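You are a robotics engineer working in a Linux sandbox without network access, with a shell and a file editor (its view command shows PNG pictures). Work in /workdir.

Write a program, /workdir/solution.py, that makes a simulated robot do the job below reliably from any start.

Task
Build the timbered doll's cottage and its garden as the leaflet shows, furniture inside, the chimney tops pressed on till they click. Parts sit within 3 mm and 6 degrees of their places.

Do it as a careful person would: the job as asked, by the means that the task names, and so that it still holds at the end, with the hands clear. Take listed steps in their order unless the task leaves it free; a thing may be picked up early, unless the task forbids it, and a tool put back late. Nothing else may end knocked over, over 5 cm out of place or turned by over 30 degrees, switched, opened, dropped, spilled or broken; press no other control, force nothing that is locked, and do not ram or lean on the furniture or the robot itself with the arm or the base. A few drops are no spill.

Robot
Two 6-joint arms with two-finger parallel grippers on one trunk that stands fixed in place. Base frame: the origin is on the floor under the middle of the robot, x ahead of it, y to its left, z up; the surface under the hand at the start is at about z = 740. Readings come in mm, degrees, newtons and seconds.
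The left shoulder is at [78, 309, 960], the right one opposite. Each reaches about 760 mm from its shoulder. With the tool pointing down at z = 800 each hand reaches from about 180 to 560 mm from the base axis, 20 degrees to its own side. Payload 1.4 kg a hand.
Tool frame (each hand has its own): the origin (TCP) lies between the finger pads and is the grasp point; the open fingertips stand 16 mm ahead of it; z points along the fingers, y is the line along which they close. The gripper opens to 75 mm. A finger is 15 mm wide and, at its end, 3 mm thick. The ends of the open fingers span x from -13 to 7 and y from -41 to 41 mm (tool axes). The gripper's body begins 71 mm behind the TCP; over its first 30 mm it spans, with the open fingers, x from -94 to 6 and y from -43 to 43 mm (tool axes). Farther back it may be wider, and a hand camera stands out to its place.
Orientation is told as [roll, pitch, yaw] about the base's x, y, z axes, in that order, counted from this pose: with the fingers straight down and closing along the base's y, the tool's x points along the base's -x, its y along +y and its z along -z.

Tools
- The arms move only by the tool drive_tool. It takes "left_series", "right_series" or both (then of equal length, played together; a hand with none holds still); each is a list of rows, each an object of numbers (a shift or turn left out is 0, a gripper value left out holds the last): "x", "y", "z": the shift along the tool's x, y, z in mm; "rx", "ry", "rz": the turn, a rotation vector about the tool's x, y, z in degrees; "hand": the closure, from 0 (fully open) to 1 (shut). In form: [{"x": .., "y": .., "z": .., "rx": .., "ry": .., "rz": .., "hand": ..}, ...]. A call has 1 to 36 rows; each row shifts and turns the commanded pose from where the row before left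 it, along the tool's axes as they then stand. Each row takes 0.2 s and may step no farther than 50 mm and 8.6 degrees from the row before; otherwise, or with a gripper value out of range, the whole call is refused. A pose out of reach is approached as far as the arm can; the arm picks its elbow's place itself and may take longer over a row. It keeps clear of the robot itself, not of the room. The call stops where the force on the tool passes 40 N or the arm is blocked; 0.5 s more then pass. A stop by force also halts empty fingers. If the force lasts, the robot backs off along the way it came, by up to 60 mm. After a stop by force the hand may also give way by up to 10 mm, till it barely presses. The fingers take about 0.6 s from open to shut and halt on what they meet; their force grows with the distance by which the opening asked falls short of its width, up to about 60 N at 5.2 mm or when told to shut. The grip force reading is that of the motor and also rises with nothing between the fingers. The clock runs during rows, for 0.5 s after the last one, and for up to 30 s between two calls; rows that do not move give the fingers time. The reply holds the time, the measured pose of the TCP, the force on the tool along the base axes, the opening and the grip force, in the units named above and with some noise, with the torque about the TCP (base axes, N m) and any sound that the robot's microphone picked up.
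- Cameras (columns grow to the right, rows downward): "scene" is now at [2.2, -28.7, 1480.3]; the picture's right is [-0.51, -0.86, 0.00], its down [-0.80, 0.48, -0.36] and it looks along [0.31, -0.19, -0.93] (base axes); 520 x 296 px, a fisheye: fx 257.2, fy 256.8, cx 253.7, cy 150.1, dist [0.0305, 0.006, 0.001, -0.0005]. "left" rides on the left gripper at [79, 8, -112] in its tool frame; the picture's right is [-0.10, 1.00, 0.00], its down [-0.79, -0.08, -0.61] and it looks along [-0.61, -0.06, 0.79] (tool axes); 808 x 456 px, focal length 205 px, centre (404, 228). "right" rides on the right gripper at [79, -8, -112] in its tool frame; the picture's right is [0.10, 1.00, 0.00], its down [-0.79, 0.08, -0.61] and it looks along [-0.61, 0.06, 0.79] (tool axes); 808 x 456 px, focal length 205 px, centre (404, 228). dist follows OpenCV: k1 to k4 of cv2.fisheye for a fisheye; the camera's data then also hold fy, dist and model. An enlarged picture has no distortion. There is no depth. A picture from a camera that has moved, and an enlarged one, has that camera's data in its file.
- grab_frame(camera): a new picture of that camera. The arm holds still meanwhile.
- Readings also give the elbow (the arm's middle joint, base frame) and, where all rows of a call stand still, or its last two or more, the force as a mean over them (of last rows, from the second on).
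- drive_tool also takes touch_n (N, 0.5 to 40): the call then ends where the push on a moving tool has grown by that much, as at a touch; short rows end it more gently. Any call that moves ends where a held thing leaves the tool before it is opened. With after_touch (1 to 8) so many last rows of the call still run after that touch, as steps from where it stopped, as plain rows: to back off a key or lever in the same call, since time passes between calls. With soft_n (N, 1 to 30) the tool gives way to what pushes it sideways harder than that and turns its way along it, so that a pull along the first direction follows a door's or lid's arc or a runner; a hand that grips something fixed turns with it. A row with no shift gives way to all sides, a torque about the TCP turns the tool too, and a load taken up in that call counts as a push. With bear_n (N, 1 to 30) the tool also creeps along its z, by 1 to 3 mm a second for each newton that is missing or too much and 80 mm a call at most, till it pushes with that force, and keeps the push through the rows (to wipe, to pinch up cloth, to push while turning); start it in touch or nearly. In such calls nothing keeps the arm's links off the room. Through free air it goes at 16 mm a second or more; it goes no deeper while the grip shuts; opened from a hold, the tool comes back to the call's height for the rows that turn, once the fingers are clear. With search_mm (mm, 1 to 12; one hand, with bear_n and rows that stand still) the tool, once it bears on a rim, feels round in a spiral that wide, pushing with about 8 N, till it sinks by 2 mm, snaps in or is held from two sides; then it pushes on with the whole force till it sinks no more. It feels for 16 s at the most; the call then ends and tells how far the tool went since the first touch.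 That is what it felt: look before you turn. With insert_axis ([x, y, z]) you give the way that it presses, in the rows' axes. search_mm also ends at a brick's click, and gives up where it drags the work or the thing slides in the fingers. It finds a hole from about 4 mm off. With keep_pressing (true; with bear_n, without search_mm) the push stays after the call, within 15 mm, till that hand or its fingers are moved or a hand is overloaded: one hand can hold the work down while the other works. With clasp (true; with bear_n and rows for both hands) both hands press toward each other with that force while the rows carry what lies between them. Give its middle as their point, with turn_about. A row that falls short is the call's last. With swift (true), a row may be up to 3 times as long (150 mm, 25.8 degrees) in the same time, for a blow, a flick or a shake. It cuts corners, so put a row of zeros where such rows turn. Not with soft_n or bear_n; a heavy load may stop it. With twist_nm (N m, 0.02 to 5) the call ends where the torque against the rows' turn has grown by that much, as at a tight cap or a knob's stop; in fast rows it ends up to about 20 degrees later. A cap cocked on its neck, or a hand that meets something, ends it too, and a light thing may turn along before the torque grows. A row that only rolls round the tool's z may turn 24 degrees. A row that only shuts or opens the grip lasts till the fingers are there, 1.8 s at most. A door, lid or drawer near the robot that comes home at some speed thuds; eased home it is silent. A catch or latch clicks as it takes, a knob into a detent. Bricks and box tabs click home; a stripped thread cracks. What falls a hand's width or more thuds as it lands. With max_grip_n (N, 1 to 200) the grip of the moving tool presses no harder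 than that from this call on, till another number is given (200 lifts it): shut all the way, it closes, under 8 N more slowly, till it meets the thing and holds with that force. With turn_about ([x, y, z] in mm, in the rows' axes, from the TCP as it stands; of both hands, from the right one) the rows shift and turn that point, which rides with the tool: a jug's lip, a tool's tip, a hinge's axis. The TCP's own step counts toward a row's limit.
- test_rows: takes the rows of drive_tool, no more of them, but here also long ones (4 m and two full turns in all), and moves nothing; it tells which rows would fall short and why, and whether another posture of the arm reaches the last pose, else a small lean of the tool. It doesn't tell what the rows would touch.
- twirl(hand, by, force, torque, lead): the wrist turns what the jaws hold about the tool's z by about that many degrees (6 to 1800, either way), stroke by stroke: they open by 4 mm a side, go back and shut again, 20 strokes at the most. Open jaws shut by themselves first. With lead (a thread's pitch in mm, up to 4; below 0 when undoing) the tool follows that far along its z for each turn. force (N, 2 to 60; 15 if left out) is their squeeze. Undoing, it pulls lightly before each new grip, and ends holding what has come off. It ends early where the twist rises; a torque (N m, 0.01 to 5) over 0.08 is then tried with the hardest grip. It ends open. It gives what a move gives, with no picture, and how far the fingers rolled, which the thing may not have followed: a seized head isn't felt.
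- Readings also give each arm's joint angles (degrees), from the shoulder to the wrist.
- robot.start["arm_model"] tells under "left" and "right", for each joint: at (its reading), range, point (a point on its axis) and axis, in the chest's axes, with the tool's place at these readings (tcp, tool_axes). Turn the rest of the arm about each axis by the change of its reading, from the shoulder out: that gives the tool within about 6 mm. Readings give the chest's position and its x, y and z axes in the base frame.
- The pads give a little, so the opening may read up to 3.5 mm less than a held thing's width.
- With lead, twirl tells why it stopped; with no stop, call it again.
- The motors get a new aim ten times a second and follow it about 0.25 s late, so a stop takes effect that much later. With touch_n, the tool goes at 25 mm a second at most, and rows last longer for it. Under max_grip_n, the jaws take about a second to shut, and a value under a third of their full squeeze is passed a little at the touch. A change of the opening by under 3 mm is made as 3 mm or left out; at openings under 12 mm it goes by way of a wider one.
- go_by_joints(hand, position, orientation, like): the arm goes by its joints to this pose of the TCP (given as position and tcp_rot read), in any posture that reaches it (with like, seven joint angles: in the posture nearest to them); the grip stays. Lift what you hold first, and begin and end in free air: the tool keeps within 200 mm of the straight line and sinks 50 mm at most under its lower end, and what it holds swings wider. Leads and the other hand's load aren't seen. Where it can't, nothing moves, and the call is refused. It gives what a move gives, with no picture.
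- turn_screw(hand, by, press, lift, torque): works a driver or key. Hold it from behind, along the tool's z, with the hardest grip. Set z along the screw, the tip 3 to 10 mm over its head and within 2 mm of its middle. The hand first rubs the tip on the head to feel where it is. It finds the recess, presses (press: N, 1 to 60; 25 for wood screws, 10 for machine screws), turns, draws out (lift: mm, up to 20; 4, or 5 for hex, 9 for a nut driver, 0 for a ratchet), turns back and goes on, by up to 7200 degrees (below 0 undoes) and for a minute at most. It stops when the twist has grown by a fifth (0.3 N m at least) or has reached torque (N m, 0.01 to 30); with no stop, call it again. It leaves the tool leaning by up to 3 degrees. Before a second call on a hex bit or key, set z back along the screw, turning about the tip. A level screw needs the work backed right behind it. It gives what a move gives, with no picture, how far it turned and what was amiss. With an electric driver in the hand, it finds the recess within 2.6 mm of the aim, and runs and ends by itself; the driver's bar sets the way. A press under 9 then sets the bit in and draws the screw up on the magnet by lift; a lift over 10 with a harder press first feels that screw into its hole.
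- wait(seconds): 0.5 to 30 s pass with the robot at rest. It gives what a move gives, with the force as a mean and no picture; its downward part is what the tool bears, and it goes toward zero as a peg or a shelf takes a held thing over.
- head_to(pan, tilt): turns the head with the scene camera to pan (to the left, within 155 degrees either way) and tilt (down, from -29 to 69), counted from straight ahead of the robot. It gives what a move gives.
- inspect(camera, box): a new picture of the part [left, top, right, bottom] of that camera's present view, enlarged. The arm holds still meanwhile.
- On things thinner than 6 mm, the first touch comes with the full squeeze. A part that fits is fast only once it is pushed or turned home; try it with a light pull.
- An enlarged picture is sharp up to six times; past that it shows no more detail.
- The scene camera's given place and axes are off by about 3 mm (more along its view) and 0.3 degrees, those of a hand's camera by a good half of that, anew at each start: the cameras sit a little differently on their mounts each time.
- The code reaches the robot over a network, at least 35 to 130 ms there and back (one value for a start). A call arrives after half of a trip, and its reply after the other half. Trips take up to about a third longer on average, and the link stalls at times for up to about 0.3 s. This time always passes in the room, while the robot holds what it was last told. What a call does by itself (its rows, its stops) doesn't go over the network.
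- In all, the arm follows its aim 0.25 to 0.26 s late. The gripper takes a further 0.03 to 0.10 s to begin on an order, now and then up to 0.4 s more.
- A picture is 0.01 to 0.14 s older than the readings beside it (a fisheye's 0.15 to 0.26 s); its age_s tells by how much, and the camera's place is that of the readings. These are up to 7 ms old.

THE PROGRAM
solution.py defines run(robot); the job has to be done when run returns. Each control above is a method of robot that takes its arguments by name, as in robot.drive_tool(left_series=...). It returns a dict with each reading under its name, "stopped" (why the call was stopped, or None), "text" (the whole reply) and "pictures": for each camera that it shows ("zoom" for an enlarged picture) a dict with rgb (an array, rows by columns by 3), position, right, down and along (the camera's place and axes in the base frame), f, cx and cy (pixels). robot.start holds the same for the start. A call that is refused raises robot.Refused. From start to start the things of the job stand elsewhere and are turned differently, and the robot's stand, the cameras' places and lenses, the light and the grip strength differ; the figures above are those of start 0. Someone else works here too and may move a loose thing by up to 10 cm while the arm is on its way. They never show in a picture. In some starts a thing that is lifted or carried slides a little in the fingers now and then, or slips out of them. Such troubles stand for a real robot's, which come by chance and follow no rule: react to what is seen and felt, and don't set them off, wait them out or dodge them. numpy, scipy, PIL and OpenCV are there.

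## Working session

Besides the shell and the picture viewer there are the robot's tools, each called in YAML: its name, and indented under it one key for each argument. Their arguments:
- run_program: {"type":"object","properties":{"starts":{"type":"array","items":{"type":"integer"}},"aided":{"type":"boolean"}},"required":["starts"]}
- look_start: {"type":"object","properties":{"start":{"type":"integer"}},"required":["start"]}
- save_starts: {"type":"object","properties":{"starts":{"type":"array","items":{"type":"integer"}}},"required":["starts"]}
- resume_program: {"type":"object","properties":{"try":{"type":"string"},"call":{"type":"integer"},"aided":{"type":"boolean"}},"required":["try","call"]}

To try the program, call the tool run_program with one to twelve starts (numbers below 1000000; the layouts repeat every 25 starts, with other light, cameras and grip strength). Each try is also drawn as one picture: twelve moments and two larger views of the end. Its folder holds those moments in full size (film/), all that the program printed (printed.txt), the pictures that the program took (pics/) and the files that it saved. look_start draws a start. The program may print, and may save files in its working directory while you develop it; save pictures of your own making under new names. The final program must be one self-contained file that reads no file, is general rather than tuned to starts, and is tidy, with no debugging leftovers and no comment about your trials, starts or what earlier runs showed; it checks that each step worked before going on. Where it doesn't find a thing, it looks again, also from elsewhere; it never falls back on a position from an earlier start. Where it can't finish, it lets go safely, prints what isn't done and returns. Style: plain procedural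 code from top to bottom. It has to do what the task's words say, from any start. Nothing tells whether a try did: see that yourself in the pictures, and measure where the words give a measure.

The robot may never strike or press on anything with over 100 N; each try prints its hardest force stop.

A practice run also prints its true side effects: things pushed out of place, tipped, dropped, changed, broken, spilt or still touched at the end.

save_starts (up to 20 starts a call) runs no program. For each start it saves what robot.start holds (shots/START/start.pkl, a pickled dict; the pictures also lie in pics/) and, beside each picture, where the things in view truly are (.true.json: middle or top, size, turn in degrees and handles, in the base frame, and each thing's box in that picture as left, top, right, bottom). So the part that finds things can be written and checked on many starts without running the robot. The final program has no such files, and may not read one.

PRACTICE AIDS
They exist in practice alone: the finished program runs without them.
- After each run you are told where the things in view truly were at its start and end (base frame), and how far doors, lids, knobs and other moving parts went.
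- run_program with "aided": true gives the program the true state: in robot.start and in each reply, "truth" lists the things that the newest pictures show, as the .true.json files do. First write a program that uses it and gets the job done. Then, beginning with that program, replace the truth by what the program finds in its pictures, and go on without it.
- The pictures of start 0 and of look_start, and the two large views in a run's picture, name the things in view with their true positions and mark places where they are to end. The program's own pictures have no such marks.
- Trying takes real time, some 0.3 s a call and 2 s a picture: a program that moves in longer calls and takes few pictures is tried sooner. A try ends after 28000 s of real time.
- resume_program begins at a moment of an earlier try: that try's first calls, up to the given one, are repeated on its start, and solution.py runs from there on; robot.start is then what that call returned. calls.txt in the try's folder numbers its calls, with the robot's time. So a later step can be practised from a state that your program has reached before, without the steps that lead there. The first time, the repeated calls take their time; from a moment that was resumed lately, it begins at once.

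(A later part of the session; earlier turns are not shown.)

run_program:
  starts: [1,2,8,11,13,16]

```text
start 1: the program ran to its end; ended at 133 s after 79 calls; force stops 0; side effects: none; picture: runs/021_start1/film.png
truly, at the start (base frame, mm): long wall panel middle [578.0, 302.0, 778.0], turned -90.0 degrees; red door panel middle [526.0, 390.0, 778.0], turned -90.0 degrees; side wall panel middle [474.0, 270.0, 778.0], turned -90.0 degrees; window panel middle [474.0, 390.0, 778.0], turned -90.0 degrees; side wall panel middle [526.0, 270.0, 778.0], turned -90.0 degrees; window panel middle [422.0, 252.0, 778.0], turned -90.0 degrees; brick fireplace middle [540.0, 441.0, 772.0], turned 38.0 degrees; stair flight middle [419.0, 437.0, 773.0], turned 165.0 degrees; loft floor middle [342.0, 305.0, 763.0], turned -90.0 degrees; gable panel middle [418.0, -145.0, 774.0], turned -90.0 degrees; gable panel middle [470.0, -145.0, 774.0], turned -90.0 degrees; attic cot middle [292.0, -301.0, 757.0], turned 88.0 degrees; slate roof middle [538.0, -316.0, 783.0], turned -147.0 degrees; chimney stack middle [371.0, -84.0, 764.0], turned -34.0 degrees; picket fence middle [388.0, 125.0, 763.0], turned -90.0 degrees; picket fence middle [388.0, 15.0, 763.0], turned -90.0 degrees
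truly, at the end (base frame, mm): long wall panel middle [578.0, 302.0, 778.0], turned -90.0 degrees; red door panel middle [526.0, 390.0, 778.0], turned -90.0 degrees; side wall panel middle [474.0, 270.0, 778.0], turned -90.0 degrees; window panel middle [474.0, 390.0, 778.0], turned -90.0 degrees; side wall panel middle [526.0, 270.0, 778.0], turned -90.0 degrees; window panel middle [422.0, 252.0, 778.0], turned -90.0 degrees; brick fireplace middle [540.0, 441.0, 772.0], turned 38.0 degrees; stair flight middle [419.0, 437.0, 773.0], turned 165.0 degrees; loft floor middle [342.0, 305.0, 763.0], turned -90.0 degrees; gable panel middle [418.0, -145.0, 774.0], turned -90.0 degrees; gable panel middle [470.0, -145.0, 774.0], turned -90.0 degrees; attic cot middle [292.0, -301.0, 757.0], turned 88.0 degrees; slate roof middle [538.0, -316.0, 783.0], turned -147.0 degrees; chimney stack middle [371.0, -84.0, 764.0], turned -34.0 degrees; picket fence middle [388.0, 125.0, 763.0], turned -90.0 degrees; picket fence middle [388.0, 15.0, 763.0], turned -90.0 degrees
kit True [547.74  68.6  746.84]
left 390 True 0.9738805970149254 0.8997050147492626 [-136.68  379.3   295.52] 520.9
left 200 True 0.8461538461538461 0.911128903122498 [-116.66  226.73  297.47] 481.5
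left 0 True 0.8766391452161243 0.8756218905472637 [-115.18   29.1   298.24] 421.5
right -390 True 0.45075757575757575 0.2942477876106195 [-138.03 -402.52  295.96] 497.4
right -200 True 0.8188405797101449 0.9703296703296703 [-124.66 -224.1   299.1 ] 477.3

start 2: the program ran to its end; ended at 131 s after 80 calls; force stops 0; side effects: none; picture: runs/021_start2/film.png
truly, at the start (base frame, mm): long wall panel middle [628.0, 152.0, 778.0], turned -90.0 degrees; red door panel middle [576.0, 240.0, 778.0], turned -90.0 degrees; side wall panel middle [524.0, 120.0, 778.0], turned -90.0 degrees; window panel middle [524.0, 240.0, 778.0], turned -90.0 degrees; side wall panel middle [576.0, 120.0, 778.0], turned -90.0 degrees; window panel middle [472.0, 102.0, 778.0], turned -90.0 degrees; brick fireplace middle [654.0, 246.0, 772.0], turned -174.0 degrees; stair flight middle [471.0, 243.0, 773.0], turned -121.0 degrees; loft floor middle [392.0, 155.0, 763.0], turned -90.0 degrees; gable panel middle [468.0, -295.0, 774.0], turned -90.0 degrees; gable panel middle [520.0, -295.0, 774.0], turned -90.0 degrees; attic cot middle [374.0, -236.0, 757.0], turned 163.0 degrees; slate roof middle [439.0, -442.0, 783.0], turned -10.0 degrees; chimney stack middle [349.0, -282.0, 764.0], turned -93.0 degrees; picket fence middle [438.0, -25.0, 763.0], turned -90.0 degrees; picket fence middle [438.0, -135.0, 763.0], turned -90.0 degrees
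truly, at the end (base frame, mm): long wall panel middle [628.0, 152.0, 778.0], turned -90.0 degrees; red door panel middle [576.0, 240.0, 778.0], turned -90.0 degrees; side wall panel middle [524.0, 120.0, 778.0], turned -90.0 degrees; window panel middle [524.0, 240.0, 778.0], turned -90.0 degrees; side wall panel middle [576.0, 120.0, 778.0], turned -90.0 degrees; window panel middle [472.0, 102.0, 778.0], turned -90.0 degrees; brick fireplace middle [654.0, 246.0, 772.0], turned -174.0 degrees; stair flight middle [471.0, 243.0, 773.0], turned -121.0 degrees; loft floor middle [392.0, 155.0, 763.0], turned -90.0 degrees; gable panel middle [468.0, -295.0, 774.0], turned -90.0 degrees; gable panel middle [520.0, -295.0, 774.0], turned -90.0 degrees; attic cot middle [374.0, -236.0, 757.0], turned 163.0 degrees; slate roof middle [439.0, -442.0, 783.0], turned -10.0 degrees; chimney stack middle [349.0, -282.0, 764.0], turned -93.0 degrees; picket fence middle [438.0, -25.0, 763.0], turned -90.0 degrees; picket fence middle [438.0, -135.0, 763.0], turned -90.0 degrees
kit True [586.09 -82.77 749.21]
left 390 True 0.962457337883959 0.8948545861297539 [-138.79  386.04  299.23] 481.5
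left 200 True 0.8932160804020101 0.946236559139785 [-124.11  225.42  298.52] 482.9
left 0 True 0.8582914572864322 0.8636194723151245 [-159.85   91.45  279.81] 396.2
right -390 True 0.5305466237942122 0.28705882352941176 [-135.34 -391.25  298.82] 512.8
right -200 True 0.8154897494305239 0.9112081513828238 [-122.62 -223.88  294.64] 481.5

start 8: the program ran to its end; ended at 133 s after 80 calls; force stops 0; side effects: none; picture: runs/021_start8/film.png
truly, at the start (base frame, mm): long wall panel middle [478.0, 152.0, 778.0], turned -90.0 degrees; red door panel middle [426.0, 240.0, 778.0], turned -90.0 degrees; side wall panel middle [374.0, 120.0, 778.0], turned -90.0 degrees; window panel middle [374.0, 240.0, 778.0], turned -90.0 degrees; side wall panel middle [426.0, 120.0, 778.0], turned -90.0 degrees; window panel middle [322.0, 102.0, 778.0], turned -90.0 degrees; brick fireplace middle [339.0, 179.0, 772.0], turned -87.0 degrees; stair flight middle [309.0, 296.0, 773.0], turned -117.0 degrees; loft floor middle [242.0, 155.0, 763.0], turned -90.0 degrees; gable panel middle [318.0, -295.0, 774.0], turned -90.0 degrees; gable panel middle [370.0, -295.0, 774.0], turned -90.0 degrees; attic cot middle [211.0, -342.0, 757.0], turned 64.0 degrees; slate roof middle [428.0, -428.0, 783.0], turned 179.0 degrees; chimney stack middle [214.0, -498.0, 755.0], turned 102.0 degrees; picket fence middle [288.0, -25.0, 763.0], turned -90.0 degrees; picket fence middle [288.0, -135.0, 763.0], turned -90.0 degrees
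truly, at the end (base frame, mm): long wall panel middle [478.0, 152.0, 778.0], turned -90.0 degrees; red door panel middle [426.0, 240.0, 778.0], turned -90.0 degrees; side wall panel middle [374.0, 120.0, 778.0], turned -90.0 degrees; window panel middle [374.0, 240.0, 778.0], turned -90.0 degrees; side wall panel middle [426.0, 120.0, 778.0], turned -90.0 degrees; window panel middle [322.0, 102.0, 778.0], turned -90.0 degrees; brick fireplace middle [339.0, 179.0, 772.0], turned -87.0 degrees; stair flight middle [309.0, 296.0, 773.0], turned -117.0 degrees; loft floor middle [242.0, 155.0, 763.0], turned -90.0 degrees; gable panel middle [318.0, -295.0, 774.0], turned -90.0 degrees; gable panel middle [370.0, -295.0, 774.0], turned -90.0 degrees; attic cot middle [211.0, -342.0, 757.0], turned 64.0 degrees; slate roof middle [428.0, -428.0, 783.0], turned 179.0 degrees; chimney stack middle [214.0, -498.0, 755.0], turned 102.0 degrees; picket fence middle [288.0, -25.0, 763.0], turned -90.0 degrees; picket fence middle [288.0, -135.0, 763.0], turned -90.0 degrees
kit True [443.5  -84.43 752.6 ]
left 390 True 0.9230769230769231 0.7836166924265843 [-135.9   396.91  300.16] 484.3
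left 200 True 0.8935447338618346 0.8408304498269896 [-119.19  227.82  297.64] 425.8
left 0 True 0.8192771084337349 0.8469721767594108 [-107.78   30.74  297.85] 434.8
right -390 True 0.6650717703349283 0.43577981651376146 [-117.77 -359.24  298.78] 516.0
right -200 True 0.7224669603524229 0.7717842323651453 [-113.53 -228.64  294.9 ] 482.9

start 11: the program ran to its end; ended at 127 s after 79 calls; force stops 0; side effects: none; picture: runs/021_start11/film.png
truly, at the start (base frame, mm): long wall panel middle [528.0, 152.0, 778.0], turned -90.0 degrees; red door panel middle [476.0, 240.0, 778.0], turned -90.0 degrees; side wall panel middle [424.0, 120.0, 778.0], turned -90.0 degrees; window panel middle [424.0, 240.0, 778.0], turned -90.0 degrees; side wall panel middle [476.0, 120.0, 778.0], turned -90.0 degrees; window panel middle [372.0, 102.0, 778.0], turned -90.0 degrees; brick fireplace middle [555.0, 293.0, 772.0], turned 23.0 degrees; stair flight middle [321.0, 330.0, 769.0], turned 112.0 degrees; loft floor middle [292.0, 155.0, 763.0], turned -90.0 degrees; gable panel middle [368.0, -295.0, 774.0], turned -90.0 degrees; gable panel middle [420.0, -295.0, 774.0], turned -90.0 degrees; attic cot middle [294.0, -480.0, 754.0], turned 68.0 degrees; slate roof middle [500.0, -330.0, 788.0], turned -90.0 degrees; chimney stack middle [326.0, -401.0, 764.0], turned -176.0 degrees; picket fence middle [338.0, -25.0, 763.0], turned -90.0 degrees; picket fence middle [338.0, -135.0, 763.0], turned -90.0 degrees
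truly, at the end (base frame, mm): long wall panel middle [528.0, 152.0, 778.0], turned -90.0 degrees; red door panel middle [476.0, 240.0, 778.0], turned -90.0 degrees; side wall panel middle [424.0, 120.0, 778.0], turned -90.0 degrees; window panel middle [424.0, 240.0, 778.0], turned -90.0 degrees; side wall panel middle [476.0, 120.0, 778.0], turned -90.0 degrees; window panel middle [372.0, 102.0, 778.0], turned -90.0 degrees; brick fireplace middle [555.0, 293.0, 772.0], turned 23.0 degrees; stair flight middle [321.0, 330.0, 769.0], turned 112.0 degrees; loft floor middle [292.0, 155.0, 763.0], turned -90.0 degrees; gable panel middle [368.0, -295.0, 774.0], turned -90.0 degrees; gable panel middle [420.0, -295.0, 774.0], turned -90.0 degrees; attic cot middle [294.0, -480.0, 754.0], turned 68.0 degrees; slate roof middle [500.0, -330.0, 788.0], turned -90.0 degrees; chimney stack middle [326.0, -401.0, 764.0], turned -176.0 degrees; picket fence middle [338.0, -25.0, 763.0], turned -90.0 degrees; picket fence middle [338.0, -135.0, 763.0], turned -90.0 degrees
kit True [492.07 -83.29 747.39]
left 390 True 0.851063829787234 0.7317829457364341 [-137.04  396.63  297.15] 478.7
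left 200 True 0.8462414578587699 0.8502415458937198 [-130.9   222.48  296.99] 424.7
left 0 True 0.8458781362007168 0.7643724696356275 [-123.49   27.63  295.82] 436.8
right -390 True 0.7441860465116279 0.8227272727272728 [-130.94 -363.85  295.67] 511.2
right -200 True 0.8903803131991052 0.8792134831460674 [-114.85 -229.87  298.62] 488.6

start 13: the program ran to its end; ended at 138 s after 80 calls; force stops 0; side effects: none; picture: runs/021_start13/film.png
truly, at the start (base frame, mm): long wall panel middle [528.0, 202.0, 778.0], turned -90.0 degrees; red door panel middle [476.0, 290.0, 778.0], turned -90.0 degrees; side wall panel middle [424.0, 170.0, 778.0], turned -90.0 degrees; window panel middle [424.0, 290.0, 778.0], turned -90.0 degrees; side wall panel middle [476.0, 170.0, 778.0], turned -90.0 degrees; window panel middle [372.0, 152.0, 778.0], turned -90.0 degrees; brick fireplace middle [262.0, 95.0, 772.0], turned 0.0 degrees; stair flight middle [386.0, 380.0, 769.0], turned 55.0 degrees; loft floor middle [274.0, 311.0, 763.0], turned 83.0 degrees; gable panel middle [368.0, -245.0, 774.0], turned -90.0 degrees; gable panel middle [420.0, -245.0, 774.0], turned -90.0 degrees; attic cot middle [339.0, -317.0, 757.0], turned -169.0 degrees; slate roof middle [466.0, -398.0, 788.0], turned 101.0 degrees; chimney stack middle [333.0, -213.0, 764.0], turned -83.0 degrees; picket fence middle [338.0, 25.0, 763.0], turned -90.0 degrees; picket fence middle [338.0, -85.0, 763.0], turned -90.0 degrees
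truly, at the end (base frame, mm): long wall panel middle [528.0, 202.0, 778.0], turned -90.0 degrees; red door panel middle [476.0, 290.0, 778.0], turned -90.0 degrees; side wall panel middle [424.0, 170.0, 778.0], turned -90.0 degrees; window panel middle [424.0, 290.0, 778.0], turned -90.0 degrees; side wall panel middle [476.0, 170.0, 778.0], turned -90.0 degrees; window panel middle [372.0, 152.0, 778.0], turned -90.0 degrees; brick fireplace middle [262.0, 95.0, 772.0], turned 0.0 degrees; stair flight middle [386.0, 380.0, 769.0], turned 55.0 degrees; loft floor middle [274.0, 311.0, 763.0], turned 83.0 degrees; gable panel middle [368.0, -245.0, 774.0], turned -90.0 degrees; gable panel middle [420.0, -245.0, 774.0], turned -90.0 degrees; attic cot middle [339.0, -317.0, 757.0], turned -169.0 degrees; slate roof middle [466.0, -398.0, 788.0], turned 101.0 degrees; chimney stack middle [333.0, -213.0, 764.0], turned -83.0 degrees; picket fence middle [338.0, 25.0, 763.0], turned -90.0 degrees; picket fence middle [338.0, -85.0, 763.0], turned -90.0 degrees
kit True [492.66 -23.84 747.23]
left 390 True 0.6948529411764706 0.6497584541062802 [-135.49  377.32  300.93] 501.9
left 200 True 0.8531289910600255 0.9349397590361446 [-126.2   225.04  297.19] 482.9
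left 0 True 0.827355623100304 0.8442211055276382 [-134.16   16.86  297.42] 446.4
right -390 True 0.5988372093023255 0.6345381526104418 [-135.53 -370.14  296.57] 481.5
right -200 True 0.8635346756152126 0.8874458874458875 [-114.   -230.18  294.  ] 485.7

start 16: the program ran to its end; ended at 130 s after 79 calls; force stops 0; side effects: none; picture: runs/021_start16/film.png
truly, at the start (base frame, mm): long wall panel middle [578.0, 252.0, 778.0], turned -90.0 degrees; red door panel middle [526.0, 340.0, 778.0], turned -90.0 degrees; side wall panel middle [474.0, 220.0, 778.0], turned -90.0 degrees; window panel middle [474.0, 340.0, 778.0], turned -90.0 degrees; side wall panel middle [526.0, 220.0, 778.0], turned -90.0 degrees; window panel middle [422.0, 202.0, 778.0], turned -90.0 degrees; brick fireplace middle [507.0, 385.0, 772.0], turned -84.0 degrees; stair flight middle [377.0, 371.0, 773.0], turned -139.0 degrees; loft floor middle [342.0, 255.0, 763.0], turned -90.0 degrees; gable panel middle [418.0, -195.0, 774.0], turned -90.0 degrees; gable panel middle [470.0, -195.0, 774.0], turned -90.0 degrees; attic cot middle [317.0, -235.0, 757.0], turned -60.0 degrees; slate roof middle [550.0, -230.0, 788.0], turned -90.0 degrees; chimney stack middle [406.0, -293.0, 764.0], turned -96.0 degrees; picket fence middle [388.0, 75.0, 763.0], turned -90.0 degrees; picket fence middle [388.0, -35.0, 763.0], turned -90.0 degrees
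truly, at the end (base frame, mm): long wall panel middle [578.0, 252.0, 778.0], turned -90.0 degrees; red door panel middle [526.0, 340.0, 778.0], turned -90.0 degrees; side wall panel middle [474.0, 220.0, 778.0], turned -90.0 degrees; window panel middle [474.0, 340.0, 778.0], turned -90.0 degrees; side wall panel middle [526.0, 220.0, 778.0], turned -90.0 degrees; window panel middle [422.0, 202.0, 778.0], turned -90.0 degrees; brick fireplace middle [507.0, 385.0, 772.0], turned -84.0 degrees; stair flight middle [377.0, 371.0, 773.0], turned -139.0 degrees; loft floor middle [342.0, 255.0, 763.0], turned -90.0 degrees; gable panel middle [418.0, -195.0, 774.0], turned -90.0 degrees; gable panel middle [470.0, -195.0, 774.0], turned -90.0 degrees; attic cot middle [317.0, -235.0, 757.0], turned -60.0 degrees; slate roof middle [550.0, -230.0, 788.0], turned -90.0 degrees; chimney stack middle [406.0, -293.0, 764.0], turned -96.0 degrees; picket fence middle [388.0, 75.0, 763.0], turned -90.0 degrees; picket fence middle [388.0, -35.0, 763.0], turned -90.0 degrees
kit True [535.59  18.74 751.55]
left 390 True 0.9407407407407408 0.9125 [-134.58  376.7   296.47] 497.2
left 200 True 0.8818181818181818 0.9508448540706606 [-122.29  227.    299.46] 484.3
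left 0 True 0.8820960698689956 0.8501070663811563 [-115.9    27.66  302.01] 422.5
right -390 True 0.9401197604790419 0.9375 [-135.31 -376.18  297.59] 494.4
right -200 True 0.9164969450101833 0.8972431077694235 [-119.77 -225.9   300.27] 485.7
```

```bash
cd /workdir && ls -la . src dev && wc -l src/*.py dev/*.py
```

```text
.:
total 48
drwxr-xr-x  9 agent agent 4096 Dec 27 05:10 .
drwxr-xr-x 22 root  root  4096 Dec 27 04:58 ..
drwxr-xr-x  3 agent agent 4096 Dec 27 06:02 dev
drwxr-xr-x  2 agent agent 4096 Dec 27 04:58 pics
drwxr-xr-x 32 agent agent 4096 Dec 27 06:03 runs
drwxr-xr-x 22 agent agent 4096 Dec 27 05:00 shots
-rw-r--r--  1 agent agent  811 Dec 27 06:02 solution.py
drwxr-xr-x  2 agent agent 4096 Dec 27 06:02 src
drwxr-xr-x  3 agent agent 4096 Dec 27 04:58 start0
-rw-r--r--  1 agent agent  613 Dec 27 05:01 tab.py
drwxr-xr-x  2 agent agent 4096 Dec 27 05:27 v

dev:
total 1613456
drwxr-xr-x 3 agent agent      4096 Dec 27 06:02 .
drwxr-xr-x 9 agent agent      4096 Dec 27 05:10 ..
-rw-r--r-- 1 agent agent     11208 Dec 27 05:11 D.pkl
-rw-r--r-- 1 agent agent      1242 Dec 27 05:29 OFF.pkl
-rw-r--r-- 1 agent agent      1179 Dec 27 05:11 P.pkl
-rw-r--r-- 1 agent agent       662 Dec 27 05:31 Pf.pkl
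-rw-r--r-- 1 agent agent 413008057 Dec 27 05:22 V5.pkl
-rw-r--r-- 1 agent agent 413010973 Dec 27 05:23 V5b.pkl
-rw-r--r-- 1 agent agent 413013757 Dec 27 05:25 V5c.pkl
-rw-r--r-- 1 agent agent 413015414 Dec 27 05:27 V5d.pkl
drwxr-xr-x 2 agent agent      4096 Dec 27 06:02 __pycache__
-rw-r--r-- 1 agent agent      3351 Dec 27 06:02 exp.py
-rw-r--r-- 1 agent agent      2359 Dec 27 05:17 explore.py
-rw-r--r-- 1 agent agent       497 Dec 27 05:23 f1.py
-rw-r--r-- 1 agent agent      1293 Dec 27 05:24 f2.py
-rw-r--r-- 1 agent agent      2264 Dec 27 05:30 f3.py
-rw-r--r-- 1 agent agent      2518 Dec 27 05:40 f4.py
-rw-r--r-- 1 agent agent      2450 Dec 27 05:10 fitmodel.py
-rw-r--r-- 1 agent agent      2026 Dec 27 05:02 kin.py
-rw-r--r-- 1 agent agent      3166 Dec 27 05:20 lib.py
-rw-r--r-- 1 agent agent      2324 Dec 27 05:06 mini.py
-rw-r--r-- 1 agent agent       664 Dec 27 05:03 mont.py
-rw-r--r-- 1 agent agent      9549 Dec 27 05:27 pmodel.py
-rw-r--r-- 1 agent agent       443 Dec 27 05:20 show.py
-rw-r--r-- 1 agent agent       377 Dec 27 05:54 t.py
-rw-r--r-- 1 agent agent      1139 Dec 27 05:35 world.py

src:
total 76
drwxr-xr-x 2 agent agent  4096 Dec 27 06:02 .
drwxr-xr-x 9 agent agent  4096 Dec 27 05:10 ..
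-rw-r--r-- 1 agent agent  5910 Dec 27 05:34 a_geom.py
-rw-r--r-- 1 agent agent 11738 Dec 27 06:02 b_kit.py
-rw-r--r-- 1 agent agent 11067 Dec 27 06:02 c_see.py
-rw-r--r-- 1 agent agent  7872 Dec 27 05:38 d_arm.py
-rw-r--r-- 1 agent agent 10859 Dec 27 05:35 e_plan.py
-rw-r--r-- 1 agent agent  2614 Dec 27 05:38 f_move.py
-rw-r--r-- 1 agent agent  8342 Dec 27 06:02 g_look.py
  171 src/a_geom.py
  219 src/b_kit.py
  221 src/c_see.py
  164 src/d_arm.py
  228 src/e_plan.py
   71 src/f_move.py
  163 src/g_look.py
   63 dev/exp.py
   39 dev/explore.py
   12 dev/f1.py
   17 dev/f2.py
   39 dev/f3.py
   45 dev/f4.py
   42 dev/fitmodel.py
   42 dev/kin.py
   43 dev/lib.py
   48 dev/mini.py
   13 dev/mont.py
  138 dev/pmodel.py
    8 dev/show.py
    5 dev/t.py
   23 dev/world.py
 1814 total
```

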